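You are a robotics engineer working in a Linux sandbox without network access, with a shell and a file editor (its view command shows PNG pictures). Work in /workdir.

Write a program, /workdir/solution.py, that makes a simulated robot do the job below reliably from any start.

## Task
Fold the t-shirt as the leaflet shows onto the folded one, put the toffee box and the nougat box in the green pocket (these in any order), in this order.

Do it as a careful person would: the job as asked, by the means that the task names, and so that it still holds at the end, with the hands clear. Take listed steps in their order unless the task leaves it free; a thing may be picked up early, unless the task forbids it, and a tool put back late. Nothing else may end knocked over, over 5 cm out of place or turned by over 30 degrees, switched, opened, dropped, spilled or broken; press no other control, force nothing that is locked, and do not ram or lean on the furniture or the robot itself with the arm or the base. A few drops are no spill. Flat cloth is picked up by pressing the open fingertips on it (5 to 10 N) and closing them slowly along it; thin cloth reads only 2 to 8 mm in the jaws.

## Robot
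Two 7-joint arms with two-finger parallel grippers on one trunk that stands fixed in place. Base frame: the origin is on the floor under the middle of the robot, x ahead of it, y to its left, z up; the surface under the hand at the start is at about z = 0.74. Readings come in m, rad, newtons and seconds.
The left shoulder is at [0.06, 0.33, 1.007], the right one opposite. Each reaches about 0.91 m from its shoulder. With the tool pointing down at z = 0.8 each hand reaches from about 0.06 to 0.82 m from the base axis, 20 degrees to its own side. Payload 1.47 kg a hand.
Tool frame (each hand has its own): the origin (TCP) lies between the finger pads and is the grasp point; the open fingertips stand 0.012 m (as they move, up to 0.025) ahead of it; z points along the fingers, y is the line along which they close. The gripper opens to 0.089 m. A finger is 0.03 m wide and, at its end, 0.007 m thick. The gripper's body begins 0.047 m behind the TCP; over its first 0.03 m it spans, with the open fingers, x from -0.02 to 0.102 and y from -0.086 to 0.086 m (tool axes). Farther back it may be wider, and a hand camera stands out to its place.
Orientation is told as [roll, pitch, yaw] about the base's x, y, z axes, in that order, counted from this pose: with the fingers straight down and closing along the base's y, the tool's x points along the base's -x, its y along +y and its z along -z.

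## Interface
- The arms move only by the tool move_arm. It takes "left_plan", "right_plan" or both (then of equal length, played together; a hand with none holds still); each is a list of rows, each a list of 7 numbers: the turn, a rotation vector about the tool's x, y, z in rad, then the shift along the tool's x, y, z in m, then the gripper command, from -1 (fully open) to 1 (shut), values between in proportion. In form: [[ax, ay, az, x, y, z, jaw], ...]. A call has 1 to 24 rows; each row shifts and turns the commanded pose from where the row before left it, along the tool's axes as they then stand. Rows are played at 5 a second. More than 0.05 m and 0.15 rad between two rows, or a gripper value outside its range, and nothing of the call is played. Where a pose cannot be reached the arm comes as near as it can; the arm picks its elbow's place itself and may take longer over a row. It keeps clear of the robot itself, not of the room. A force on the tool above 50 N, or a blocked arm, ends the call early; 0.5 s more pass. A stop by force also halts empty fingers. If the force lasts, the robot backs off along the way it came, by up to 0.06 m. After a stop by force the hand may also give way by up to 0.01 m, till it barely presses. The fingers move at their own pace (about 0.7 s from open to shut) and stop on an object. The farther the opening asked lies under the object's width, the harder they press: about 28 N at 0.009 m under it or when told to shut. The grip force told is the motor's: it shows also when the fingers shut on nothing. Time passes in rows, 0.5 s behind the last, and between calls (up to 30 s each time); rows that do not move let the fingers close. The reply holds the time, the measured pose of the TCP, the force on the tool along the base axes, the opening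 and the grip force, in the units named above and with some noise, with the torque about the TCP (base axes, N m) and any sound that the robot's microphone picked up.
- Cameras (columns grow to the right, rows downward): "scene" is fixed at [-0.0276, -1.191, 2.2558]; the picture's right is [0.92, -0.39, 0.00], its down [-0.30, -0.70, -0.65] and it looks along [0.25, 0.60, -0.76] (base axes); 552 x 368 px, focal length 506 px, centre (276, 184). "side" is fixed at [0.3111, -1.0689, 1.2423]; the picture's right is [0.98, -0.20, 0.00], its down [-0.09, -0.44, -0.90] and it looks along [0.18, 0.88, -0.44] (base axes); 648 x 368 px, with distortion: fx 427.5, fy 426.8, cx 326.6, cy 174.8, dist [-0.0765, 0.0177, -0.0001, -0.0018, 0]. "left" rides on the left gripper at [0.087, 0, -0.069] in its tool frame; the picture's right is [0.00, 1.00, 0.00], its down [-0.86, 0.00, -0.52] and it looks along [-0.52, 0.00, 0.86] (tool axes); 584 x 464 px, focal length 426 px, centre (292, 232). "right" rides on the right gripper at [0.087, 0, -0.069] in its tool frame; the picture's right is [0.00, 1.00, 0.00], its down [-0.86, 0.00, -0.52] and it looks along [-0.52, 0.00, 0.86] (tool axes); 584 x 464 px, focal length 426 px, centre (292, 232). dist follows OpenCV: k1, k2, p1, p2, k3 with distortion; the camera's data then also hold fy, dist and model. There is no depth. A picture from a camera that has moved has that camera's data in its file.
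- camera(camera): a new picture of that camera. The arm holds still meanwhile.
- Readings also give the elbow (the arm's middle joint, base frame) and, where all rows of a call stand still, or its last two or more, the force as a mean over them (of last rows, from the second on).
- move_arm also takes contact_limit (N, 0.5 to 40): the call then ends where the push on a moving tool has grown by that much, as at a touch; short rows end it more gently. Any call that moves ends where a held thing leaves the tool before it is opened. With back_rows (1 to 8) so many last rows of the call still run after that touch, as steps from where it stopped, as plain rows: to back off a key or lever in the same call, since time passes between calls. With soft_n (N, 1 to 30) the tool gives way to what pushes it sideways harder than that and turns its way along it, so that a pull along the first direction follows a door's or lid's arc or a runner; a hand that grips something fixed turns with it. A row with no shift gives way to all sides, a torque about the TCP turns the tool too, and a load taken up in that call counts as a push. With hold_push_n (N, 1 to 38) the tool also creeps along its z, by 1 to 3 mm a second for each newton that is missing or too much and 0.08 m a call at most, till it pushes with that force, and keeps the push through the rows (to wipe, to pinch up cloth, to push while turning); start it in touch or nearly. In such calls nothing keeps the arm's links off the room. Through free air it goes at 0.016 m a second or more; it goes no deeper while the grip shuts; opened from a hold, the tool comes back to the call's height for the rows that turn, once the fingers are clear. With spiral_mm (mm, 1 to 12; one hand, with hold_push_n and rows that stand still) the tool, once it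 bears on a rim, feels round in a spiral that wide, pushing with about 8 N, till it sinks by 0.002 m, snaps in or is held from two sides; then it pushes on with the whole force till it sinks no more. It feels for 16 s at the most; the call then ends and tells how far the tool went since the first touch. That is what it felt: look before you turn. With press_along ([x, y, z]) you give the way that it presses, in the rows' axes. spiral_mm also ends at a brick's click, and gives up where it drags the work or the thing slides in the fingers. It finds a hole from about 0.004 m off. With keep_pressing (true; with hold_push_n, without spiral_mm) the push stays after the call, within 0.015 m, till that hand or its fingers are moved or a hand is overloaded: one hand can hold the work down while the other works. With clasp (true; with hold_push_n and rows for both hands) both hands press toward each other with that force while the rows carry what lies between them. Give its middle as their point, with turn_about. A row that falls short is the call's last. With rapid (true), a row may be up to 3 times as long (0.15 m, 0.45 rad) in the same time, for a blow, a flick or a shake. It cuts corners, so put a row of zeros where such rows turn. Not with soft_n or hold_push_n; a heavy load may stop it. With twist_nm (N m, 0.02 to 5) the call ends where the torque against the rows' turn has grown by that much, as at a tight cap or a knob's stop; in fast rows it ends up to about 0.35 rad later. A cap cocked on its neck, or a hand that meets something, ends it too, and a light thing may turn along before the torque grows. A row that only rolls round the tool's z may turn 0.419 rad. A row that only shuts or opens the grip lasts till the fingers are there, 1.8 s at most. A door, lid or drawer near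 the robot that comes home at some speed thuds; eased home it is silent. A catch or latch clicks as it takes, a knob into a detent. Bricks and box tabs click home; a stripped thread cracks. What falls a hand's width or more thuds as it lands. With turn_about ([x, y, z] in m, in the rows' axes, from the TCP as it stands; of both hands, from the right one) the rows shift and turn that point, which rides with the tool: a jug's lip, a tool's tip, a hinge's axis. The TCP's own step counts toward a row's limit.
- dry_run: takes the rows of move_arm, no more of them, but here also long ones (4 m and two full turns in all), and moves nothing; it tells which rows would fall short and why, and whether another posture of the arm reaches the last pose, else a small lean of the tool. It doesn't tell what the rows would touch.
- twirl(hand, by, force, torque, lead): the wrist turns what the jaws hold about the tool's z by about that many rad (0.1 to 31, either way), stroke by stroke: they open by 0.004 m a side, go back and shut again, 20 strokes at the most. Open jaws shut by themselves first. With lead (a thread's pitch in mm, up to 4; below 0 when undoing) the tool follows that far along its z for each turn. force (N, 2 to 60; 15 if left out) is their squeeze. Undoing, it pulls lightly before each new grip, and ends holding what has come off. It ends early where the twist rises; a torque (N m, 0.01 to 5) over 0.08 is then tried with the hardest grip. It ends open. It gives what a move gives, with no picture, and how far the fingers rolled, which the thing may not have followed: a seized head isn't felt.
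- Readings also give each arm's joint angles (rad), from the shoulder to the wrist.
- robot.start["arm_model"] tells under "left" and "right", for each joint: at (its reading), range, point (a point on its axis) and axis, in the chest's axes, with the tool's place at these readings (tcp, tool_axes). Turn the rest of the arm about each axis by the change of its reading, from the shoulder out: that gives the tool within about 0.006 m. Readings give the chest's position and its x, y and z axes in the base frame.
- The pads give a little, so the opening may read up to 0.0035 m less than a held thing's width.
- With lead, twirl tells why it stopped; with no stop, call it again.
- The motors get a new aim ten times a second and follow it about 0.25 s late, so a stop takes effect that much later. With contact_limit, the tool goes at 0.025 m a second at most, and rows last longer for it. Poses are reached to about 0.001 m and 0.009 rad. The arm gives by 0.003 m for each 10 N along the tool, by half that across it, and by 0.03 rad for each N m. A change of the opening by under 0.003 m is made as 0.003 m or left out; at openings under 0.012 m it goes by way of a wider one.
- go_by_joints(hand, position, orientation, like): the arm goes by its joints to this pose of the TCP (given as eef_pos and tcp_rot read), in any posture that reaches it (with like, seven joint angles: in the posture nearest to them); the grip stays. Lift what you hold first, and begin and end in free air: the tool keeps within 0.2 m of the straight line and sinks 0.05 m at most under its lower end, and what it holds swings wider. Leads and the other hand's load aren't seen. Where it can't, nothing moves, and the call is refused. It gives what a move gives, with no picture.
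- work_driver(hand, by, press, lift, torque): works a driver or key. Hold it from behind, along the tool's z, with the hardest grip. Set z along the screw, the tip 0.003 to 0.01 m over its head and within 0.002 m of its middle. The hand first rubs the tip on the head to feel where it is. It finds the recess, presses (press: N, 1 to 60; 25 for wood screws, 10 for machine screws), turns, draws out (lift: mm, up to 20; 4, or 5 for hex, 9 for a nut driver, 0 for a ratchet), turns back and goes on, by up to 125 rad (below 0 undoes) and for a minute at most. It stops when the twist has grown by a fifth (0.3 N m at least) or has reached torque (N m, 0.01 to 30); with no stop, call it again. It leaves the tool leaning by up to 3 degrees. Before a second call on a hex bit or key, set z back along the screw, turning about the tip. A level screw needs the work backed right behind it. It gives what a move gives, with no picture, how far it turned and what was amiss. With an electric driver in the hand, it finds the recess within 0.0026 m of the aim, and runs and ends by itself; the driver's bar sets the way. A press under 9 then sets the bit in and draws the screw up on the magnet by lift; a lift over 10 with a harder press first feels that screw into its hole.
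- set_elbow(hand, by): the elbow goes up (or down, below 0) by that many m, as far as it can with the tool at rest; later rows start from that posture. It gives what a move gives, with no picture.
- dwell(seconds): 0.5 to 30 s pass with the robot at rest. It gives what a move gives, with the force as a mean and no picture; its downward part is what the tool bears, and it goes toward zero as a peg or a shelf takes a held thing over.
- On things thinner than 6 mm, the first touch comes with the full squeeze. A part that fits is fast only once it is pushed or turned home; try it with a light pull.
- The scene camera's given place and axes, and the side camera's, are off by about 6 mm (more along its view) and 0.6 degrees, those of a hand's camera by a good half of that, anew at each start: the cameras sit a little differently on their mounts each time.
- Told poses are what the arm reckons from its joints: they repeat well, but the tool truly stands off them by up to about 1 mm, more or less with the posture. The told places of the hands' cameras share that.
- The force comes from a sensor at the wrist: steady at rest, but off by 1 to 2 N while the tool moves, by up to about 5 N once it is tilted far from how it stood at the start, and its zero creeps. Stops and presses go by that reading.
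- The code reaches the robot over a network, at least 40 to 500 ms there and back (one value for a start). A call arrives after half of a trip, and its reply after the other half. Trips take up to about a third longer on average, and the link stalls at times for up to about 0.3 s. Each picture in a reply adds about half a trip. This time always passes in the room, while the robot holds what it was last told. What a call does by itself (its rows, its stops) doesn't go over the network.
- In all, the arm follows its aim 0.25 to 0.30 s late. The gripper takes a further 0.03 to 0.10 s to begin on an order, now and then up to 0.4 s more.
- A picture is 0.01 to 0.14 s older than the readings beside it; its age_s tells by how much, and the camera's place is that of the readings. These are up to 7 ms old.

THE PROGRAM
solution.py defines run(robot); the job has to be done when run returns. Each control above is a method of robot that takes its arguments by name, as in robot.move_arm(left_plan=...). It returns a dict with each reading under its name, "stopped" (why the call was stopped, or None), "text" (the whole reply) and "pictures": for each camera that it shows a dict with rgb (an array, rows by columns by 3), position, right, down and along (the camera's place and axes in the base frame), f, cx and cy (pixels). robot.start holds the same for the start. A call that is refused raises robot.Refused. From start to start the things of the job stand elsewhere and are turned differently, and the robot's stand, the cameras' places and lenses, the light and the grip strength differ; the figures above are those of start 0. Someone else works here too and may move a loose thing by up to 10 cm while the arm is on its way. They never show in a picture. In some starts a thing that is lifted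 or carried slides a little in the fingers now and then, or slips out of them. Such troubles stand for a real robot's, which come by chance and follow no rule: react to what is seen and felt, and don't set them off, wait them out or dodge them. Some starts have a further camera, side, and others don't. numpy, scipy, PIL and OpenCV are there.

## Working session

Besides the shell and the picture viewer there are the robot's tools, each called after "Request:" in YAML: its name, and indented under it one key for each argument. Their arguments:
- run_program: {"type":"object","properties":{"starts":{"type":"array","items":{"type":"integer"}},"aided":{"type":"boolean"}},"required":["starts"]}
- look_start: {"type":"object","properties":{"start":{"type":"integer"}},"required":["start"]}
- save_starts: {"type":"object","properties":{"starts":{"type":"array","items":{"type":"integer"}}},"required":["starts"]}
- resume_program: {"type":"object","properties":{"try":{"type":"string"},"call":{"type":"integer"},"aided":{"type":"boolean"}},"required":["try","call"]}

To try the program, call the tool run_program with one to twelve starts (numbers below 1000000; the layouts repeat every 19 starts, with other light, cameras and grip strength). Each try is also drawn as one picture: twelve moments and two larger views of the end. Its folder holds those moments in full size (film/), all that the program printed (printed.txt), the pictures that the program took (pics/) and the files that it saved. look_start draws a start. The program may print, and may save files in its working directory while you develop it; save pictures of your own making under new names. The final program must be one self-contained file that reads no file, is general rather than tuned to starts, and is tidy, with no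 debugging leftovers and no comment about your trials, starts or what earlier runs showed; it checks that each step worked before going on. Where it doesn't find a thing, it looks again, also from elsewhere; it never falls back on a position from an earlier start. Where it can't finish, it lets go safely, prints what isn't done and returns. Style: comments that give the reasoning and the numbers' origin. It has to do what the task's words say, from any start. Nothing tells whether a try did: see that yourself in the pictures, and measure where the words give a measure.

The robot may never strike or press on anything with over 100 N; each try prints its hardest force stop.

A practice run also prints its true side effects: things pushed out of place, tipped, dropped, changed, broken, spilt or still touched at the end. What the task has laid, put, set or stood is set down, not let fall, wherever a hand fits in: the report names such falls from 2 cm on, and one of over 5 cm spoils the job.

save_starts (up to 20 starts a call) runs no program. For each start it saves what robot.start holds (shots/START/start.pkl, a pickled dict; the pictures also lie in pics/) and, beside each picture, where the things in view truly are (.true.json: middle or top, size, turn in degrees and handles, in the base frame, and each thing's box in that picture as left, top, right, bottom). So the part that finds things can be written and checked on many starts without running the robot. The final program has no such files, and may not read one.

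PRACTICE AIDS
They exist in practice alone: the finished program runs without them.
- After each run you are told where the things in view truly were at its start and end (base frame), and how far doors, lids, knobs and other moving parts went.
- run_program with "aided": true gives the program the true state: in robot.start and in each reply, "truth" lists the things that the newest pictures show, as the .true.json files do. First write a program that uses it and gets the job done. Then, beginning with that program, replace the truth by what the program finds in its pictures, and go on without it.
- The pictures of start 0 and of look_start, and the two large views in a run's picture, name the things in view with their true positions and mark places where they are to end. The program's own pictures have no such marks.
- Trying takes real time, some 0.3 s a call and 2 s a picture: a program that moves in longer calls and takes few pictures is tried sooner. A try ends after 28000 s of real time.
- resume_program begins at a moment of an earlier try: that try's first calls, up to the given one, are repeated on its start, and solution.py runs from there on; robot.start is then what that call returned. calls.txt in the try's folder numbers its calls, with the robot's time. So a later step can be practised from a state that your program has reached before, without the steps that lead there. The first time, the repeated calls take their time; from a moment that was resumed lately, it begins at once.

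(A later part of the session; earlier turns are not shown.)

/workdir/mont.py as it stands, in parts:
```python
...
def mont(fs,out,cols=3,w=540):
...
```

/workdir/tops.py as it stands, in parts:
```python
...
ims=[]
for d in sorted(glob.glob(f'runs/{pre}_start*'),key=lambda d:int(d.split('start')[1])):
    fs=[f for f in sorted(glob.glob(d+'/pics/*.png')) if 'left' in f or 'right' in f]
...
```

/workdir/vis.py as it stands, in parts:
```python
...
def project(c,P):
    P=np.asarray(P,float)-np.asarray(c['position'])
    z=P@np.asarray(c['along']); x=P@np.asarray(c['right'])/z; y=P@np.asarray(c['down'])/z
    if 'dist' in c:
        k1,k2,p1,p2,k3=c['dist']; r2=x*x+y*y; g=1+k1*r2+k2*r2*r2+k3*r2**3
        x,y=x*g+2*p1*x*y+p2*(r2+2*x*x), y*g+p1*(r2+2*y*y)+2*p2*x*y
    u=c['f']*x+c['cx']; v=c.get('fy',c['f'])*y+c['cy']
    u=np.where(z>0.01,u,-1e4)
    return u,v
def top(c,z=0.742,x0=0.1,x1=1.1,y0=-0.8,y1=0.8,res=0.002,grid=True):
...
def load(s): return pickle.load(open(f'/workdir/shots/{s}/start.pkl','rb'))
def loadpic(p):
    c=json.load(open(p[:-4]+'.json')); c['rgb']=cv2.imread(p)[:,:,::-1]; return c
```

Request:
run_program:
  starts: [0,14,12,1,5,3,16,7,13,9,6,10]
  aided: true

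```text
start 0: the program ran to its end; ended at 159 s after 72 calls; force stops 0; side effects: none; picture: runs/010_start0/film.png
truly, at the start (base frame, m): red t-shirt middle [0.451, -0.03, 0.742], its own corners (two of the hem, then the upper outer ends) [[0.219, 0.137, 0.742], [0.22, -0.196, 0.742], [0.566, -0.282, 0.743], [0.566, 0.223, 0.743]], the middle of its top edge [0.654, -0.03, 0.742], 100% lying open; toffee box middle [0.327, 0.28, 0.751], turned 23.0 degrees; green pocket top [0.54, -0.488, 0.744], turned -84.0 degrees; nougat box middle [0.463, 0.385, 0.75], turned 177.0 degrees; gift tray middle [0.399, -0.501, 0.754], turned -84.0 degrees; folded red t-shirt middle [0.361, -0.504, 0.754], turned -85.0 degrees
truly, at the end (base frame, m): red t-shirt middle [0.368, -0.504, 0.779], its own corners (two of the hem, then the upper outer ends) [[0.408, -0.428, 0.766], [0.45, -0.562, 0.767], [0.408, -0.478, 0.775], [0.445, -0.516, 0.776]], the middle of its top edge [0.484, -0.493, 0.753], 30% lying open; toffee box middle [0.327, 0.28, 0.751], turned 23.0 degrees; green pocket top [0.54, -0.488, 0.744], turned -84.0 degrees; nougat box middle [0.463, 0.385, 0.75], turned 177.0 degrees; folded red t-shirt middle [0.361, -0.504, 0.754], turned -85.0 degrees; gift tray middle [0.399, -0.501, 0.754], turned -84.0 degrees

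start 14: the program ran to its end; ended at 163 s after 74 calls; force stops 0; side effects: none; picture: runs/010_start14/film.png
truly, at the start (base frame, m): red t-shirt middle [0.451, 0.02, 0.742], its own corners (two of the hem, then the upper outer ends) [[0.219, 0.187, 0.742], [0.22, -0.146, 0.742], [0.566, -0.232, 0.743], [0.566, 0.273, 0.743]], the middle of its top edge [0.654, 0.02, 0.742], 100% lying open; toffee box middle [0.268, 0.323, 0.751], turned -149.0 degrees; green pocket top [0.568, -0.384, 0.744], turned -92.0 degrees; nougat box middle [0.661, 0.258, 0.75], turned 41.0 degrees; folded red t-shirt middle [0.388, -0.376, 0.754], turned -93.0 degrees; gift tray middle [0.427, -0.378, 0.754], turned -92.0 degrees; folding leaflet middle [0.764, -0.372, 0.873], turned -87.0 degrees
truly, at the end (base frame, m): red t-shirt middle [0.407, -0.38, 0.781], its own corners (two of the hem, then the upper outer ends) [[0.357, -0.295, 0.77], [0.446, -0.303, 0.778], [0.455, -0.318, 0.789], [0.447, -0.343, 0.792]], the middle of its top edge [0.403, -0.278, 0.749], 28% lying open; toffee box middle [0.268, 0.323, 0.751], turned -149.0 degrees; green pocket top [0.568, -0.384, 0.744], turned -92.0 degrees; nougat box middle [0.661, 0.258, 0.75], turned 41.0 degrees; folded red t-shirt middle [0.388, -0.376, 0.754], turned -93.0 degrees; gift tray middle [0.427, -0.378, 0.754], turned -92.0 degrees

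start 12: the program ran to its end; ended at 168 s after 72 calls; force stops 0; side effects: none; picture: runs/010_start12/film.png
truly, at the start (base frame, m): red t-shirt middle [0.501, -0.08, 0.742], its own corners (two of the hem, then the upper outer ends) [[0.27, 0.087, 0.742], [0.27, -0.246, 0.742], [0.616, -0.332, 0.743], [0.616, 0.173, 0.743]], the middle of its top edge [0.704, -0.08, 0.742], 100% lying open; toffee box middle [0.547, 0.208, 0.751], turned 86.0 degrees; green pocket top [0.592, -0.516, 0.744], turned -84.0 degrees; nougat box middle [0.616, 0.3, 0.75], turned 22.0 degrees; folded red t-shirt middle [0.413, -0.534, 0.754], turned -84.0 degrees; gift tray middle [0.451, -0.531, 0.754], turned -84.0 degrees; folding leaflet middle [0.782, -0.491, 0.873], turned -94.0 degrees
truly, at the end (base frame, m): red t-shirt middle [0.438, -0.521, 0.779], its own corners (two of the hem, then the upper outer ends) [[0.354, -0.464, 0.766], [0.501, -0.424, 0.759], [0.521, -0.456, 0.777], [0.455, -0.481, 0.785]], the middle of its top edge [0.406, -0.416, 0.763], 32% lying open; toffee box middle [0.547, 0.208, 0.751], turned 86.0 degrees; green pocket top [0.592, -0.516, 0.744], turned -84.0 degrees; nougat box middle [0.616, 0.3, 0.75], turned 22.0 degrees; folded red t-shirt middle [0.413, -0.534, 0.754], turned -84.0 degrees; gift tray middle [0.451, -0.531, 0.754], turned -84.0 degrees

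start 1: the program crashed; ended at 171 s after 58 calls; force stops 0; side effects: none; picture: runs/010_start1/film.png
truly, at the start (base frame, m): red t-shirt middle [0.601, 0.12, 0.742], its own corners (two of the hem, then the upper outer ends) [[0.369, 0.287, 0.742], [0.37, -0.046, 0.742], [0.716, -0.132, 0.743], [0.716, 0.373, 0.743]], the middle of its top edge [0.804, 0.12, 0.742], 100% lying open; toffee box middle [0.58, 0.372, 0.751], turned -148.0 degrees; green pocket top [0.708, -0.336, 0.744], turned -84.0 degrees; nougat box middle [0.741, 0.452, 0.75], turned 68.0 degrees; folded red t-shirt middle [0.529, -0.355, 0.754], turned -84.0 degrees; gift tray middle [0.567, -0.351, 0.754], turned -84.0 degrees
truly, at the end (base frame, m): red t-shirt middle [0.6, 0.064, 0.752], its own corners (two of the hem, then the upper outer ends) [[0.558, 0.146, 0.757], [0.505, 0.088, 0.754], [0.621, 0.12, 0.757], [0.523, 0.053, 0.745]], the middle of its top edge [0.516, 0.156, 0.742], 29% lying open; toffee box middle [0.58, 0.372, 0.751], turned -148.0 degrees; green pocket top [0.708, -0.336, 0.744], turned -84.0 degrees; nougat box middle [0.741, 0.452, 0.75], turned 68.0 degrees; folding leaflet middle [0.901, -0.328, 0.873], turned -89.0 degrees; gift tray middle [0.567, -0.351, 0.754], turned -84.0 degrees; folded red t-shirt middle [0.529, -0.355, 0.754], turned -84.0 degrees
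Traceback (most recent call last):
  File "solution.py", line 489, in run
    onto_pile(arms, packet, pile)
    ~~~~~~~~~^^^^^^^^^^^^^^^^^^^^
  File "solution.py", line 460, in onto_pile
    arms.move({'left': (hover['left'][0] + [0, 0.12, 0.06], attitude(120), gap), 'right': (hover['right'][0] + [0, -0.06, 0.06], attitude(-225), gap)}, hover, tag='hover')
    ~~~~~~~~~^^^^^^^^^^^^^^^^^^^^^^^^^^^^^^^^^^^^^^^^^^^^^^^^^^^^^^^^^^^^^^^^^^^^^^^^^^^^^^^^^^^^^^^^^^^^^^^^^^^^^^^^^^^^^^^^^^^^^^^^^^^^^^^^^^^^^^^^^^^^^^^^^^^^^^^^^^^^^^
  File "solution.py", line 116, in move
    raise Trouble('a hand fell short of its aim')
<run_path>.Trouble: a hand fell short of its aim

start 5: the program ran to its end; ended at 157 s after 74 calls; force stops 0; side effects: none; picture: runs/010_start5/film.png
truly, at the start (base frame, m): red t-shirt middle [0.451, -0.08, 0.742], its own corners (two of the hem, then the upper outer ends) [[0.22, 0.087, 0.742], [0.22, -0.246, 0.742], [0.566, -0.332, 0.743], [0.566, 0.173, 0.743]], the middle of its top edge [0.654, -0.08, 0.742], 100% lying open; toffee box middle [0.287, 0.231, 0.751], turned -164.0 degrees; green pocket top [0.553, -0.501, 0.744], turned -85.0 degrees; nougat box middle [0.554, 0.21, 0.75], turned -5.0 degrees; folded red t-shirt middle [0.374, -0.517, 0.754], turned -85.0 degrees; gift tray middle [0.412, -0.514, 0.754], turned -85.0 degrees
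truly, at the end (base frame, m): red t-shirt middle [0.385, -0.512, 0.779], its own corners (two of the hem, then the upper outer ends) [[0.347, -0.456, 0.766], [0.398, -0.439, 0.766], [0.401, -0.402, 0.748], [0.421, -0.457, 0.775]], the middle of its top edge [0.353, -0.408, 0.746], 29% lying open; toffee box middle [0.287, 0.231, 0.751], turned -164.0 degrees; green pocket top [0.553, -0.501, 0.744], turned -85.0 degrees; nougat box middle [0.554, 0.21, 0.75], turned -5.0 degrees; folded red t-shirt middle [0.374, -0.517, 0.754], turned -85.0 degrees; gift tray middle [0.412, -0.514, 0.754], turned -85.0 degrees

start 3: the program ran to its end; ended at 180 s after 72 calls; force stops 0; side effects: none; picture: runs/010_start3/film.png
truly, at the start (base frame, m): red t-shirt middle [0.501, 0.07, 0.742], its own corners (two of the hem, then the upper outer ends) [[0.269, 0.237, 0.742], [0.27, -0.096, 0.742], [0.616, -0.182, 0.743], [0.616, 0.323, 0.743]], the middle of its top edge [0.704, 0.07, 0.742], 100% lying open; toffee box middle [0.464, 0.47, 0.751], turned -37.0 degrees; green pocket top [0.631, -0.384, 0.744], turned -89.0 degrees; nougat box middle [0.529, 0.359, 0.75], turned -178.0 degrees
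truly, at the end (base frame, m): red t-shirt middle [0.449, -0.384, 0.782], its own corners (two of the hem, then the upper outer ends) [[0.52, -0.339, 0.775], [0.516, -0.44, 0.773], [0.488, -0.358, 0.782], [0.515, -0.425, 0.786]], the middle of its top edge [0.566, -0.391, 0.766], 27% lying open; toffee box middle [0.464, 0.47, 0.751], turned -37.0 degrees; green pocket top [0.631, -0.384, 0.744], turned -88.0 degrees; nougat box middle [0.529, 0.359, 0.75], turned -178.0 degrees; folded red t-shirt middle [0.451, -0.389, 0.754], turned -89.0 degrees; gift tray middle [0.49, -0.388, 0.754], turned -88.0 degrees

start 16: the program ran to its end; ended at 164 s after 70 calls; force stops 0; side effects: none; picture: runs/010_start16/film.png
truly, at the start (base frame, m): red t-shirt middle [0.453, -0.002, 0.742], its own corners (two of the hem, then the upper outer ends) [[0.22, 0.163, 0.742], [0.223, -0.17, 0.742], [0.57, -0.253, 0.743], [0.566, 0.251, 0.743]], the middle of its top edge [0.656, 0.0, 0.742], 100% lying open; toffee box middle [0.332, 0.259, 0.751], turned 3.0 degrees; green pocket top [0.555, -0.483, 0.744], turned -90.0 degrees; nougat box middle [0.588, 0.341, 0.75], turned -91.0 degrees; gift tray middle [0.414, -0.483, 0.754], turned -90.0 degrees; folded red t-shirt middle [0.375, -0.483, 0.754], turned -90.0 degrees; folding leaflet middle [0.726, -0.446, 0.873], turned -86.0 degrees
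truly, at the end (base frame, m): red t-shirt middle [0.394, -0.481, 0.78], its own corners (two of the hem, then the upper outer ends) [[0.343, -0.395, 0.768], [0.452, -0.38, 0.75], [0.42, -0.416, 0.769], [0.431, -0.445, 0.788]], the middle of its top edge [0.374, -0.384, 0.759], 27% lying open; toffee box middle [0.332, 0.259, 0.751], turned 3.0 degrees; green pocket top [0.555, -0.483, 0.744], turned -90.0 degrees; nougat box middle [0.588, 0.341, 0.75], turned -91.0 degrees; folded red t-shirt middle [0.375, -0.483, 0.754], turned -90.0 degrees; gift tray middle [0.414, -0.483, 0.754], turned -90.0 degrees

start 7: the program crashed; ended at 170 s after 63 calls; force stops 0; side effects: tee is still touched; picture: runs/010_start7/film.png
truly, at the start (base frame, m): red t-shirt middle [0.516, -0.004, 0.742], its own corners (two of the hem, then the upper outer ends) [[0.285, 0.164, 0.742], [0.284, -0.169, 0.742], [0.63, -0.257, 0.743], [0.632, 0.248, 0.743]], the middle of its top edge [0.719, -0.005, 0.742], 100% lying open; toffee box middle [0.4, 0.322, 0.751], turned -11.0 degrees; green pocket top [0.611, -0.52, 0.744], turned -98.0 degrees; nougat box middle [0.648, 0.279, 0.75], turned 157.0 degrees
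truly, at the end (base frame, m): red t-shirt middle [0.439, -0.487, 0.775], its own corners (two of the hem, then the upper outer ends) [[0.498, -0.393, 0.746], [0.472, -0.617, 0.76], [0.496, -0.489, 0.767], [0.546, -0.477, 0.766]], the middle of its top edge [0.565, -0.519, 0.761], 35% lying open; toffee box middle [0.4, 0.322, 0.751], turned -11.0 degrees; green pocket top [0.611, -0.52, 0.744], turned -98.0 degrees; nougat box middle [0.648, 0.279, 0.75], turned 157.0 degrees; folded red t-shirt middle [0.433, -0.493, 0.754], turned -99.0 degrees; gift tray middle [0.471, -0.499, 0.754], turned -98.0 degrees; folding leaflet middle [0.789, -0.455, 0.873], turned -90.0 degrees
Traceback (most recent call last):
  File "solution.py", line 489, in run
    onto_pile(arms, packet, pile)
    ~~~~~~~~~^^^^^^^^^^^^^^^^^^^^
  File "solution.py", line 472, in onto_pile
    arms.move(over(end + hang + 0.005, hang), over(end + hang - 0.055, hang - 0.055), over(end + 0.06, 0.06), over(end + 0.02, 0.03), over(end, 0.022), step=0.025, tag='lay')
    ~~~~~~~~~^^^^^^^^^^^^^^^^^^^^^^^^^^^^^^^^^^^^^^^^^^^^^^^^^^^^^^^^^^^^^^^^^^^^^^^^^^^^^^^^^^^^^^^^^^^^^^^^^^^^^^^^^^^^^^^^^^^^^^^^^^^^^^^^^^^^^^^^^^^^^^^^^^^^^^^^^^^^^^^^^
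  File "solution.py", line 116, in move
    raise Trouble('a hand fell short of its aim')
<run_path>.Trouble: a hand fell short of its aim

start 13: the program crashed; ended at 159 s after 62 calls; force stops 0; side effects: tee is still touched; picture: runs/010_start13/film.png
truly, at the start (base frame, m): red t-shirt middle [0.551, -0.03, 0.742], its own corners (two of the hem, then the upper outer ends) [[0.319, 0.137, 0.742], [0.32, -0.196, 0.742], [0.666, -0.282, 0.743], [0.666, 0.223, 0.743]], the middle of its top edge [0.754, -0.03, 0.742], 100% lying open; toffee box middle [0.403, 0.303, 0.751], turned -105.0 degrees; green pocket top [0.652, -0.517, 0.744], turned -105.0 degrees; nougat box middle [0.674, 0.319, 0.75], turned -43.0 degrees; folded red t-shirt middle [0.478, -0.471, 0.754], turned -105.0 degrees; gift tray middle [0.515, -0.481, 0.754], turned -105.0 degrees; folding leaflet middle [0.865, -0.456, 0.873], turned -89.0 degrees
truly, at the end (base frame, m): red t-shirt middle [0.566, -0.462, 0.851], its own corners (two of the hem, then the upper outer ends) [[0.552, -0.425, 0.874], [0.555, -0.383, 0.775], [0.568, -0.35, 0.756], [0.556, -0.421, 0.814]], the middle of its top edge [0.613, -0.37, 0.854], 17% lying open; toffee box middle [0.403, 0.303, 0.751], turned -105.0 degrees; green pocket top [0.652, -0.517, 0.744], turned -105.0 degrees; nougat box middle [0.674, 0.319, 0.75], turned -43.0 degrees; gift tray middle [0.515, -0.481, 0.754], turned -105.0 degrees; folded red t-shirt middle [0.478, -0.471, 0.754], turned -105.0 degrees; folding leaflet middle [0.865, -0.456, 0.873], turned -89.0 degrees
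Traceback (most recent call last):
  File "solution.py", line 489, in run
    onto_pile(arms, packet, pile)
    ~~~~~~~~~^^^^^^^^^^^^^^^^^^^^
  File "solution.py", line 470, in onto_pile
    arms.move(over(end + hang + 0.01, hang + 0.03), step=0.03, turn=0.12, tag='carry')
    ~~~~~~~~~^^^^^^^^^^^^^^^^^^^^^^^^^^^^^^^^^^^^^^^^^^^^^^^^^^^^^^^^^^^^^^^^^^^^^^^^^
  File "solution.py", line 116, in move
    raise Trouble('a hand fell short of its aim')
<run_path>.Trouble: a hand fell short of its aim

start 9: the program ran to its end; ended at 157 s after 72 calls; force stops 0; side effects: none; picture: runs/010_start9/film.png
truly, at the start (base frame, m): red t-shirt middle [0.434, 0.046, 0.742], its own corners (two of the hem, then the upper outer ends) [[0.205, 0.217, 0.742], [0.2, -0.116, 0.742], [0.545, -0.208, 0.743], [0.553, 0.296, 0.743]], the middle of its top edge [0.637, 0.043, 0.742], 100% lying open; toffee box middle [0.304, 0.283, 0.751], turned -48.0 degrees; green pocket top [0.574, -0.419, 0.744], turned -95.0 degrees; nougat box middle [0.425, 0.348, 0.75], turned 63.0 degrees; folded red t-shirt middle [0.395, -0.403, 0.754], turned -95.0 degrees; gift tray middle [0.433, -0.407, 0.754], turned -95.0 degrees; folding leaflet middle [0.763, -0.392, 0.873], turned -87.0 degrees
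truly, at the end (base frame, m): red t-shirt middle [0.423, -0.404, 0.78], its own corners (two of the hem, then the upper outer ends) [[0.366, -0.328, 0.766], [0.409, -0.307, 0.756], [0.451, -0.383, 0.782], [0.472, -0.369, 0.784]], the middle of its top edge [0.432, -0.294, 0.763], 29% lying open; toffee box middle [0.304, 0.283, 0.751], turned -48.0 degrees; green pocket top [0.574, -0.419, 0.744], turned -95.0 degrees; nougat box middle [0.425, 0.348, 0.75], turned 63.0 degrees; folded red t-shirt middle [0.395, -0.403, 0.754], turned -95.0 degrees; gift tray middle [0.433, -0.407, 0.754], turned -95.0 degrees

start 6: the program ran to its end; ended at 169 s after 70 calls; force stops 0; side effects: none; picture: runs/010_start6/film.png
truly, at the start (base frame, m): red t-shirt middle [0.501, 0.02, 0.742], its own corners (two of the hem, then the upper outer ends) [[0.269, 0.187, 0.742], [0.27, -0.146, 0.742], [0.616, -0.232, 0.743], [0.616, 0.273, 0.743]], the middle of its top edge [0.704, 0.02, 0.742], 100% lying open; toffee box middle [0.435, 0.323, 0.751], turned -130.0 degrees; green pocket top [0.618, -0.399, 0.744], turned -83.0 degrees; nougat box middle [0.539, 0.41, 0.75], turned -53.0 degrees; folded red t-shirt middle [0.439, -0.42, 0.754], turned -83.0 degrees; gift tray middle [0.477, -0.416, 0.754], turned -83.0 degrees
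truly, at the end (base frame, m): red t-shirt middle [0.44, -0.425, 0.782], its own corners (two of the hem, then the upper outer ends) [[0.488, -0.388, 0.767], [0.471, -0.464, 0.773], [0.488, -0.378, 0.769], [0.52, -0.47, 0.795]], the middle of its top edge [0.568, -0.427, 0.767], 26% lying open; toffee box middle [0.435, 0.323, 0.751], turned -130.0 degrees; green pocket top [0.618, -0.399, 0.744], turned -83.0 degrees; nougat box middle [0.539, 0.41, 0.75], turned -53.0 degrees; folded red t-shirt middle [0.439, -0.42, 0.754], turned -83.0 degrees; gift tray middle [0.477, -0.416, 0.754], turned -83.0 degrees

start 10: the program ran to its end; ended at 168 s after 72 calls; force stops 0; side effects: none; picture: runs/010_start10/film.png
truly, at the start (base frame, m): red t-shirt middle [0.501, -0.03, 0.742], its own corners (two of the hem, then the upper outer ends) [[0.269, 0.137, 0.742], [0.27, -0.196, 0.742], [0.616, -0.282, 0.743], [0.616, 0.223, 0.743]], the middle of its top edge [0.704, -0.03, 0.742], 100% lying open; toffee box middle [0.486, 0.333, 0.751], turned -122.0 degrees; green pocket top [0.604, -0.436, 0.744], turned -89.0 degrees; nougat box middle [0.641, 0.304, 0.75], turned -164.0 degrees; folded red t-shirt middle [0.424, -0.44, 0.754], turned -89.0 degrees; gift tray middle [0.463, -0.439, 0.754], turned -89.0 degrees
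truly, at the end (base frame, m): red t-shirt middle [0.426, -0.436, 0.779], its own corners (two of the hem, then the upper outer ends) [[0.495, -0.334, 0.758], [0.501, -0.514, 0.775], [0.468, -0.4, 0.777], [0.498, -0.457, 0.778]], the middle of its top edge [0.536, -0.445, 0.765], 30% lying open; toffee box middle [0.486, 0.333, 0.751], turned -122.0 degrees; green pocket top [0.604, -0.436, 0.744], turned -89.0 degrees; nougat box middle [0.641, 0.304, 0.75], turned -164.0 degrees; folded red t-shirt middle [0.424, -0.44, 0.754], turned -89.0 degrees; gift tray middle [0.462, -0.439, 0.754], turned -89.0 degrees
```

```bash
cd /workdir && cat > stages.py <<'EOF'
import vis,glob,cv2,sys,numpy as np,json
# usage: stages.py RUN "i,j,k" [cell px] ; overhead looks grouped by consecutive call numbers; last picture of each group
pre=sys.argv[1]; want=[int(v) for v in sys.argv[2].split(',')]; px=int(sys.argv[3]) if len(sys.argv)>3 else 300
half=float(sys.argv[4]) if len(sys.argv)>4 else .2
rows=[]
for d in sorted(glob.glob(f'runs/{pre}_start*'),key=lambda d:int(d.split('start')[1])):
    groups=[]; last=None
    for f in sorted(glob.glob(d+'/pics/*_right.png'))[1:]:
        c=json.load(open(f[:-4]+'.json')); p=np.array(c['position']); a=np.array(c['along'])
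        if p[2]>1.13 and a[2]<-.9 and c['right'][1]<-.9:
            n=int(f.split('/')[-1][:3])
            if last is not None and n-last[0]<=4 and np.linalg.norm(p-last[1])<.22: groups[-1].append(f)
            else: groups.append([f])
            last=(n,p)
    row=[]
    for k in want:
        im=np.zeros((px,px,3),np.uint8)
        if -len(groups)<=k<len(groups):
            c=vis.loadpic(groups[k][-1]); p=np.array(c['position']); a=np.array(c['along']); m=p+a*(.75-p[2])/a[2]
            t=vis.top(c,.755,m[0]-.3,m[0]+.3,m[1]-.3,m[1]+.3,.002,False).astype(float); r=((t[...,2]-t[...,1])/(t[...,2]+t[...,1]+10)>.15).astype(np.uint8)
            n,lab,st,ce=cv2.connectedComponentsWithStats(r)
            if n>1:
                i=1+np.argmax(st[1:,4]); m=np.array([m[0]+.3-.002*(st[i,1]+st[i,3]/2),m[1]+.3-.002*(st[i,0]+st[i,2]/2)])
            im=cv2.resize(vis.top(c,.755,m[0]-half,m[0]+half,m[1]-half,m[1]+half,2*half/px,False),(px,px))
            cv2.putText(im,d.split('start')[1]+':'+str(k),(3,18),0,.6,(0,255,255),2)
        row.append(im)
    rows.append(np.hstack(row))
n=max(1,min(len(rows),1850//(px*len(want))))
while len(rows)%n: rows.append(rows[0]*0)
cv2.imwrite('v/a.png',np.vstack([np.hstack(rows[i:i+n]) for i in range(0,len(rows),n)]))
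EOF
python3 stages.py 010 2,3,5,6 230 .23; for s in 0 14 12 1 5 3 16 7 13 9 6 10; do echo "== $s $(grep variant runs/010_start$s/log.txt)"; grep -E "^(strip|raise|close)" runs/010_start$s/log.txt | tail -n +5 | sed -E 's/ t .*gap/ /; s/clear.*//' | tr '\n' ';' | cut -c1-300; echo; done
```

```text
== 0 variant {'hem': (0.04, 0.047, 5, 0, 7), 'spin': (0.05, 2), 'fin': (0.05, 0.04, 55, 7)}
strip -1.529775640663757 [ 0.22  -0.033] widths [0.183, 0.184, 0.186, 0.185, 0.183] max 0.1894487099986204 len 0.4416170185858185 0.43956585616393534;close l  0.0067 6.1 ;close r  0.0072 7.6 ;raise l  0.0067 6.3 ;raise r  0.0072 6.7 ;close l  0.0065 5.5 ;close r  0.0079 7.9 ;

== 14 variant {'hem': (0.036, 0.026, 4, 0, 10), 'spin': (0.08, 2), 'fin': (0.05, 0.04, 35, 7)}
strip -0.3410422788588488 [ 0.217 -0.009] widths [0.186, 0.187, 0.189, 0.187, 0.188] max 0.18971092493543523 len 0.4441290368993944 0.44634030724996904;close l  0.006 4.4 ;close r  0.006 3.8 ;raise l  0.0033 25.8 ;raise r  0.0033 25.8 ;close l  0.0072 4.3 ;close r  0.0081 6.2 ;

== 12 variant {'hem': (0.036, 0.028, 4, 8, 7), 'spin': (0.08, 4), 'fin': (0.055, 0.05, 45, 9)}
strip -0.5115558649622318 [ 0.268 -0.085] widths [0.188, 0.188, 0.187, 0.186, 0.188] max 0.19176914201125897 len 0.4401431706629054 0.4410359922223947;close l  0.0065 11.8 ;close r  0.0048 7.7 ;raise l  0.0044 28.1 ;raise r  0.0041 5.7 ;close l  0.0075 10.7 ;close r  0.0071 12.5 ;

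== 1 variant {'hem': (0.045, 0.038, 4, 6, 7), 'spin': (0.05, 2), 'fin': (0.045, 0.034, 45, 7)}
strip -1.3639275435751712 [0.368 0.072] widths [0.18, 0.178, 0.175, 0.177, 0.173] max 0.18228167353225758 len 0.44008956145301786 0.4394349850318038;close l  0.0075 6.9 ;close r  0.0082 8.3 ;raise l  0.0068 5.2 ;raise r  0.0065 4.5 ;

== 5 variant {'hem': (0.03, 0.024, 4, 15, 7), 'spin': (0.08, 2), 'fin': (0.05, 0.04, 55, 7)}
strip 3.552713678800501e-15 [ 0.212 -0.115] widths [0.177, 0.176, 0.175, 0.173, 0.171] max 0.17800000000000016 len 0.4380000000000004 0.44150000000000034;close l  0.0052 4.4 ;close r  0.0044 6.5 ;raise l  0.0032 27.8 ;raise r  0.0032 3.9 ;close l  0.0072 10.7 ;close r  0.0068 5.4 ;

== 3 variant {'hem': (0.05, 0.055, 4, 0, 9), 'spin': (0.08, 4), 'fin': (0.05, 0.04, 35, 7)}
strip -2.905039315081992 [0.268 0.019] widths [0.19, 0.191, 0.19, 0.187, 0.184] max 0.19364629432873148 len 0.4433578569997245 0.4441076750515296;close l  0.0073 8.4 ;close r  0.0077 12.6 ;raise l  0.0068 8.4 ;raise r  0.0077 12.0 ;close l  0.0077 12.1 ;close r  0.0079 12.3 ;

== 16 variant {'hem': (0.04, 0.047, 5, 0, 7), 'spin': (0.08, 2), 'fin': (0.055, 0.05, 45, 9)}
strip 0.8525528405016676 [ 0.221 -0.038] widths [0.174, 0.178, 0.175, 0.181, 0.18] max 0.18437839602612394 len 0.43631032474856074 0.4357969887273323;close l  0.0073 5.7 ;close r  0.0084 6.4 ;raise l  0.0068 4.1 ;raise r  0.0079 5.7 ;close l  0.0077 6.0 ;close r  0.0073 20.5 ;

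== 7 variant {'hem': (0.036, 0.026, 4, 0, 10), 'spin': (0.08, 4), 'fin': (0.045, 0.034, 45, 7)}
strip -1.0230301912389466 [ 0.284 -0.017] widths [0.186, 0.187, 0.185, 0.183, 0.183] max 0.1888091846054687 len 0.43984059223059147 0.444098841920382;close l  0.0067 7.3 ;close r  0.0067 6.8 ;raise l  0.0065 7.2 ;raise r  0.0035 19.2 ;close l  0.0035 20.5 ;close r  0.0076 8.5 ;

== 13 variant {'hem': (0.036, 0.028, 4, 8, 7), 'spin': (0.05, 2), 'fin': (0.05, 0.04, 55, 7)}
strip -1.0230301912389432 [ 0.313 -0.054] widths [0.183, 0.183, 0.182, 0.179, 0.177] max 0.18509549094896474 len 0.4418045648363572 0.43973346644553757;close l  0.0061 6.6 ;close r  0.0035 20.9 ;raise l  0.0032 20.9 ;raise r  0.0035 20.6 ;close l  0.0067 6.9 ;close r  0.0067 14.8 ;

== 9 variant {'hem': (0.045, 0.038, 4, 6, 7), 'spin': (0.08, 2), 'fin': (0.05, 0.04, 35, 7)}
strip -3.24610863548306 [0.205 0.001] widths [0.181, 0.179, 0.175, 0.169, 0.164] max 0.1856210453453584 len 0.4389512363018407 0.4364687165955503;close l  0.0067 11.1 ;close r  0.0072 7.9 ;raise l  0.0061 7.7 ;raise r  0.0061 5.6 ;close l  0.0048 6.7 ;close r  0.0072 8.8 ;

== 6 variant {'hem': (0.03, 0.024, 4, 15, 7), 'spin': (0.08, 4), 'fin': (0.055, 0.05, 45, 9)}
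strip 0.8550897055461752 [ 0.27  -0.012] widths [0.176, 0.18, 0.181, 0.177, 0.176] max 0.18221850920356775 len 0.4336979677518188 0.43384718553081103;close l  0.0047 4.6 ;close r  0.0065 4.7 ;raise l  0.004 2.9 ;raise r  0.0031 24.8 ;close l  0.0081 6.2 ;close r  0.0081 21.3 ;

== 10 variant {'hem': (0.05, 0.055, 4, 0, 9), 'spin': (0.05, 2), 'fin': (0.045, 0.034, 45, 7)}
strip -0.6840901430584614 [ 0.264 -0.045] widths [0.179, 0.185, 0.187, 0.183, 0.184] max 0.18883730468554244 len 0.44527870485055654 0.4451488777932441;close l  0.0078 8.4 ;close r  0.0067 8.5 ;raise l  0.007 7.6 ;raise r  0.0063 7.0 ;close l  0.007 9.5 ;close r  0.007 6.4 ;
```

View /workdir/v/a.png

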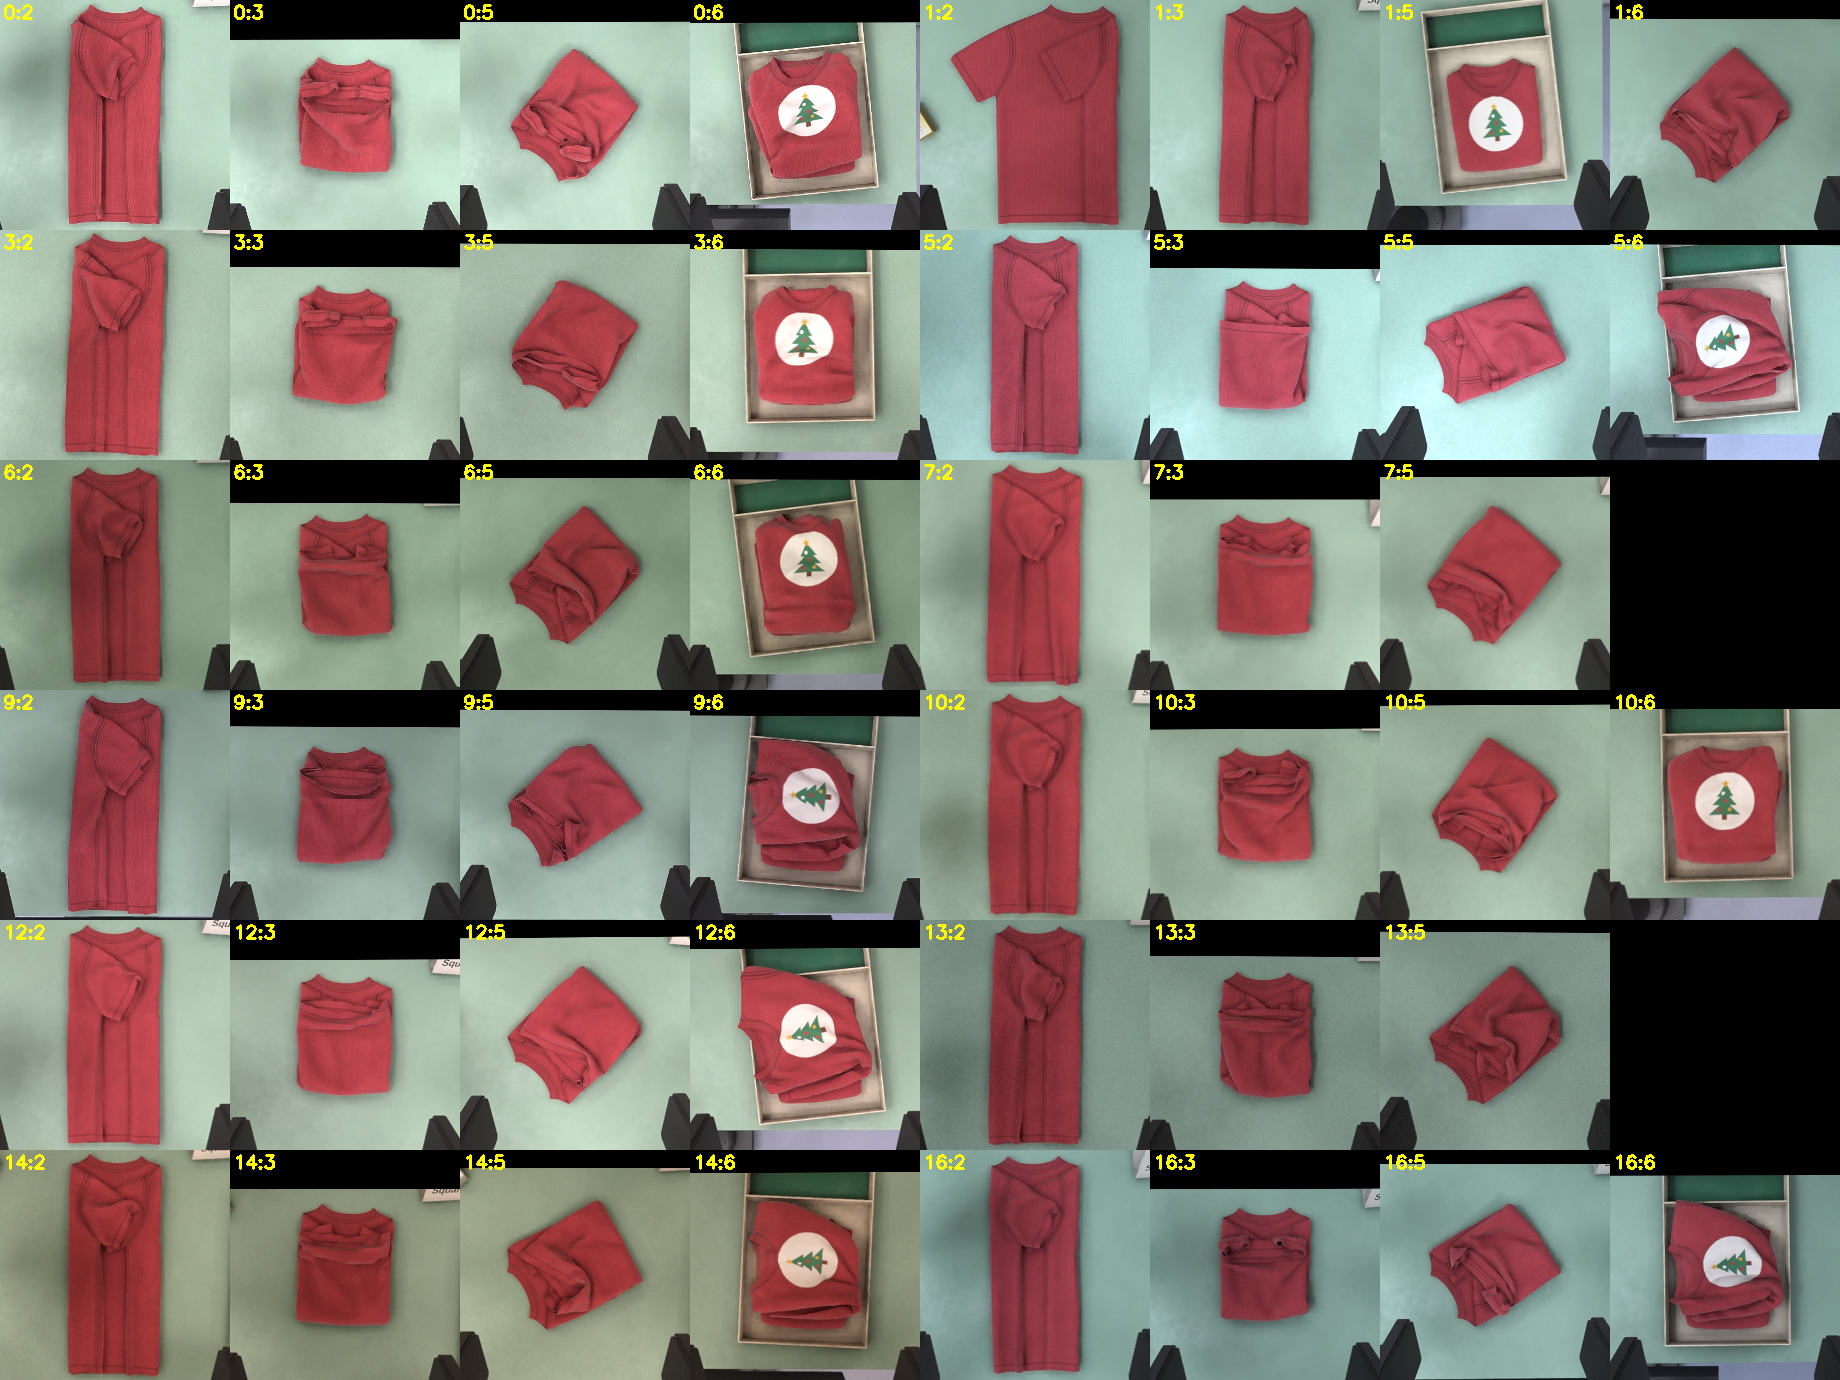

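```bash
cd /workdir && for s in 0 3 5 12; do echo == $s; grep -B2 -A2 -E "^twist" runs/010_start$s/log.txt | cut -c1-170; done; for s in 1 7 13; do tail -2 runs/010_start$s/log.txt | cut -c1-190; done; grep -E "^packet" runs/010_start{0,3,6,10}/log.txt; grep -A0 -B1 -h "collar expected" runs/010_start*/log.txt | sed -E "s/.*'neck'/neck/" | paste - -; cat runs/010_start*/log.txt | grep -oE "^[a-z]+ .*clear 0.0[0-3][0-9] \([0-9],[0-9]\)" | awk '{print $1,$(NF-1),$NF}' | sort | uniq | head -30
```

```text
== 0
hover r t 110.7 [ 0.506 -0.043  0.756] err [2. 0. 0.] F [0.0, 0.1, 0.6] gap 0.0497 0.0 clear 0.266 (6,3) q [-1.7 -0.8  2.2  1.9  0.8  0.9  1.6] 
press r t 111.6 [ 0.506 -0.042  0.755] err [-1.  0. -1.] F [-0.2, 0.2, 0.4] gap 0.0497 0.0 clear 0.266 (6,3) q [-1.7 -0.8  2.2  1.9  0.8  0.9  1.6] 
twist r t 116.6 [ 0.444 -0.042  0.75 ] err [-0.  1. -6.] F [0.4, 0.7, 2.7] gap 0.0497 0.2 clear 0.266 (6,4) q [-1.9 -0.4  2.5  2.2  0.4  0.6 -1.2] 
up r t 119.2 [ 0.444 -0.043  0.901] err [-1.  0.  1.] F [-0.1, 0.5, -0.2] gap 0.0497 0.1 clear 0.260 (6,6) q [-1.6 -0.1  2.2  2.1  0.1  1.   0. ] 
look r t 121.9 [ 0.368 -0.451  1.114] err [-2. -1. -1.] F [-0.2, 0.5, -0.3] gap 0.0883 0.1 clear 0.543 (1,0) q [-2.4  1.3  2.6  2.4 -0.7  1.5  0.3] 
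== 3
hover r t 117.7 [0.541 0.006 0.755] err [-0.  0. -1.] F [0.3, 0.5, 0.2] gap 0.0796 0.1 clear 0.234 (6,4) q [-1.9 -0.8  2.3  1.7  0.7  1.   1.9] 
press r t 119.0 [0.541 0.006 0.752] err [-0. -0. -4.] F [0.2, 0.2, 0.4] gap 0.0796 0.4 clear 0.234 (6,4) q [-1.9 -0.8  2.3  1.7  0.7  0.9  1.9] 
twist r t 124.7 [0.48  0.007 0.743] err [ -1.   1. -10.] F [0.5, 1.2, 3.6] gap 0.0803 0.7 clear 0.225 (6,4) q [-2.1 -0.6  2.7  1.9  0.3  0.7 -1.1] 
up r t 127.6 [0.481 0.007 0.899] err [-1.  0. -1.] F [0.1, 0.2, 0.0] gap 0.0796 0.1 clear 0.218 (6,6) q [-1.8 -0.4  2.4  1.8  0.3  1.1 -0. ] 
look r t 131.7 [ 0.368 -0.448  1.116] err [-2.  2.  1.] F [0.5, 0.8, 0.2] gap 0.0889 0.0 clear 0.546 (1,0) q [-2.4  1.3  2.6  2.4 -0.7  1.5  0.3] 
== 5
hover r t 104.8 [ 0.514 -0.112  0.756] err [0. 1. 0.] F [0.3, 0.0, -0.1] gap 0.08 0.0 clear 0.345 (6,4) q [-0.1  0.5  0.6  2.1 -0.4  0.7  2.3] 
press r t 105.8 [ 0.515 -0.112  0.755] err [ 0.  1. -1.] F [0.3, 0.1, 0.0] gap 0.08 0.0 clear 0.346 (6,4) q [-0.1  0.5  0.6  2.1 -0.4  0.7  2.3] 
twist r t 110.8 [ 0.455 -0.112  0.744] err [  1.   1. -11.] F [0.7, 0.0, 1.9] gap 0.08 0.3 clear 0.336 (6,4) q [-0.6  0.6  1.1  2.3 -0.8  0.7 -0.5] 
up r t 113.3 [ 0.454 -0.113  0.9  ] err [ 0.  0. -0.] F [0.3, -0.1, 0.1] gap 0.08 0.0 clear 0.329 (6,6) q [-1.2  0.2  1.7  2.2 -0.2  1.   0.1] 
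look r t 116.6 [ 0.369 -0.449  1.113] err [-1.  1. -2.] F [0.2, 0.0, 0.1] gap 0.0888 0.0 clear 0.550 (0,0) q [-2.3  1.3  2.6  2.4 -0.8  1.5  0.4] 
== 12
hover r t 113.9 [ 0.571 -0.089  0.755] err [ 0.  1. -1.] F [-0.6, 0.3, -0.2] gap 0.0796 0.0 clear 0.308 (6,3) q [-1.9 -0.9  2.2  1.8  0.9  1.   1.5] 
press r t 115.0 [ 0.571 -0.089  0.753] err [ 1.  1. -3.] F [0.0, -0.2, 0.1] gap 0.0796 0.0 clear 0.308 (6,3) q [-1.9 -0.9  2.2  1.8  0.9  1.   1.5] 
twist r t 120.1 [ 0.511 -0.088  0.74 ] err [  1.   2. -12.] F [0.4, 0.2, 4.0] gap 0.0802 1.6 clear 0.322 (6,4) q [-2.1 -0.5  2.6  2.1  0.5  0.7 -1.4] 
up r t 122.9 [ 0.51  -0.089  0.899] err [-1.  1. -1.] F [-0.2, 0.2, 0.0] gap 0.0796 0.0 clear 0.311 (6,6) q [-1.8 -0.3  2.2  2.   0.3  1.  -0.2] 
look r t 125.6 [ 0.37  -0.451  1.113] err [ 0. -1. -2.] F [-0.5, -0.6, 0.2] gap 0.0887 0.0 clear 0.546 (1,0) q [-2.4  1.2  2.6  2.4 -0.7  1.4  0.3] 
hover l t 170.4 [0.603 0.296 0.899] err [  1. 120.  59.] F [0.4, 0.2, 0.1] gap 0.0449 0.1 clear 0.123 (6,6) q [-0.6  0.4  0.8  1.8 -0.3  1.1 -0.8] 
hover r t 170.4 [0.677 0.018 0.921] err [-21. -55.  81.] F [0.0, 0.1, 0.1] gap 0.0452 0.0 clear 0.123 (6,6) q [ 0.4  1.1  0.6  0.4 -0.6  1.6  1.3] 
lay l t 169.7 [ 0.36  -0.387  0.789] err [-2. 20.  2.] F [1.7, -3.9, 1.6] gap 0.0027 19.3 clear 0.129 (6,5) q [ 0.4  1.2  1.   1.5  0.6  0.  -1.7] 
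lay r t 169.7 [ 0.343 -0.544  0.786] err [ 1.  2. -1.] F [0.9, 2.5, 0.5] gap 0.0059 5.3 clear 0.129 (6,5) q [-2.3  0.6  1.6  2.5 -0.7  0.9  1.5] 
carry l t 158.9 [ 0.584 -0.397  0.937] err [-5. 31. -0.] F [-2.1, -0.4, 2.3] gap 0.0048 20.5 clear 0.121 (6,6) q [ 0.7  1.4  0.3  0.4  1.4  0.8 -2.3] 
carry r t 158.9 [ 0.553 -0.535  0.936] err [-0. 28. -1.] F [0.4, 0.6, -0.3] gap 0.0061 13.6 clear 0.121 (6,6) q [-2.7 -0.4  2.1  1.7  0.5  1.3  1. ] 
runs/010_start0/log.txt:packet 0.9 [ 0.504 -0.043] w 0.186 l 0.229 maxw 0.189 maxl 0.231
runs/010_start0/log.txt:packet 6.3 [ 0.361 -0.501] w 0.176 l 0.217 maxw 0.180 maxl 0.218
runs/010_start0/log.txt:packet -38.2 [ 0.449 -0.042] w 0.186 l 0.219 maxw 0.190 maxl 0.231
runs/010_start0/log.txt:packet 10.2 [ 0.372 -0.498] w 0.202 l 0.240 maxw 0.219 maxl 0.242
runs/010_start3/log.txt:packet -6.6 [0.541 0.006] w 0.192 l 0.233 maxw 0.202 maxl 0.236
runs/010_start3/log.txt:packet 1.4 [ 0.448 -0.384] w 0.179 l 0.220 maxw 0.183 maxl 0.221
runs/010_start3/log.txt:packet -34.5 [ 0.476 -0.008] w 0.192 l 0.223 maxw 0.199 maxl 0.234
runs/010_start3/log.txt:packet 1.8 [ 0.455 -0.377] w 0.188 l 0.229 maxw 0.196 maxl 0.230
runs/010_start6/log.txt:packet 3.6 [ 0.574 -0.01 ] w 0.179 l 0.244 maxw 0.184 maxl 0.246
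runs/010_start6/log.txt:packet 7.5 [ 0.436 -0.42 ] w 0.174 l 0.213 maxw 0.177 maxl 0.214
runs/010_start6/log.txt:packet -43.3 [0.511 0.001] w 0.179 l 0.231 maxw 0.183 maxl 0.244
runs/010_start6/log.txt:packet 8.4 [ 0.45  -0.422] w 0.175 l 0.236 maxw 0.180 maxl 0.241
runs/010_start10/log.txt:packet 0.5 [ 0.543 -0.049] w 0.185 l 0.227 maxw 0.188 maxl 0.228
runs/010_start10/log.txt:packet 2.1 [ 0.417 -0.438] w 0.178 l 0.219 maxw 0.182 maxl 0.220
runs/010_start10/log.txt:packet -36.2 [ 0.476 -0.045] w 0.186 l 0.219 maxw 0.187 maxl 0.232
runs/010_start10/log.txt:packet 0.2 [ 0.424 -0.435] w 0.203 l 0.226 maxw 0.223 maxl 0.226
neck: [0.607, -0.043, 0.742]}	collar expected [ 0.571 -0.043]
--	neck: [0.765, 0.061, 0.742]}
collar expected [0.726 0.063]	--
neck: [0.648, -0.045, 0.742]}	collar expected [ 0.611 -0.049]
--	neck: [0.679, -0.091, 0.742]}
collar expected [ 0.638 -0.089]	--
neck: [0.727, -0.052, 0.742]}	collar expected [ 0.683 -0.06 ]
--	neck: [0.633, -0.016, 0.742]}
collar expected [ 0.595 -0.011]	--
neck: [0.604, -0.035, 0.742]}	collar expected [ 0.567 -0.032]
--	neck: [0.649, 0.008, 0.742]}
collar expected [0.612 0.001]	--
neck: [0.635, -0.117, 0.742]}	collar expected [ 0.585 -0.115]
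--	neck: [0.69, -0.003, 0.742]}
collar expected [ 0.637 -0.007]	--
neck: [0.701, -0.022, 0.742]}	collar expected [ 0.658 -0.024]
--	neck: [0.595, -0.008, 0.742]}
collar expected [ 0.561 -0.019]	
above 0.006 (5,5)
above 0.015 (3,4)
above 0.031 (3,4)
above 0.031 (5,5)
above 0.035 (5,5)
above 0.036 (5,5)
above 0.037 (5,5)
above 0.038 (5,5)
above 0.039 (5,5)
close 0.006 (5,5)
close 0.014 (3,4)
close 0.027 (5,5)
close 0.031 (3,4)
close 0.031 (5,5)
close 0.032 (5,5)
close 0.033 (5,5)
close 0.034 (5,5)
close 0.035 (5,5)
close 0.036 (5,5)
close 0.037 (5,5)
down 0.035 (5,5)
down 0.036 (5,5)
down 0.037 (5,5)
down 0.038 (5,5)
down 0.039 (5,5)
hover 0.013 (5,5)
hover 0.031 (3,4)
hover 0.034 (5,5)
hover 0.035 (5,5)
hover 0.036 (5,5)
```

```bash
cd /workdir && python3 - <<'EOF'
import glob,mont,json
fs=[]
for s in (5,6,12,14):
    f=sorted(glob.glob(f'runs/010_start{s}/pics/*.png'))
    L=[x for x in f if 'left' in x]
    i=f.index(L[2]); fs+=f[i:i+5]
mont.mont(fs,'v/a.png',5,370)
EOF
```

```text
(no output)
```

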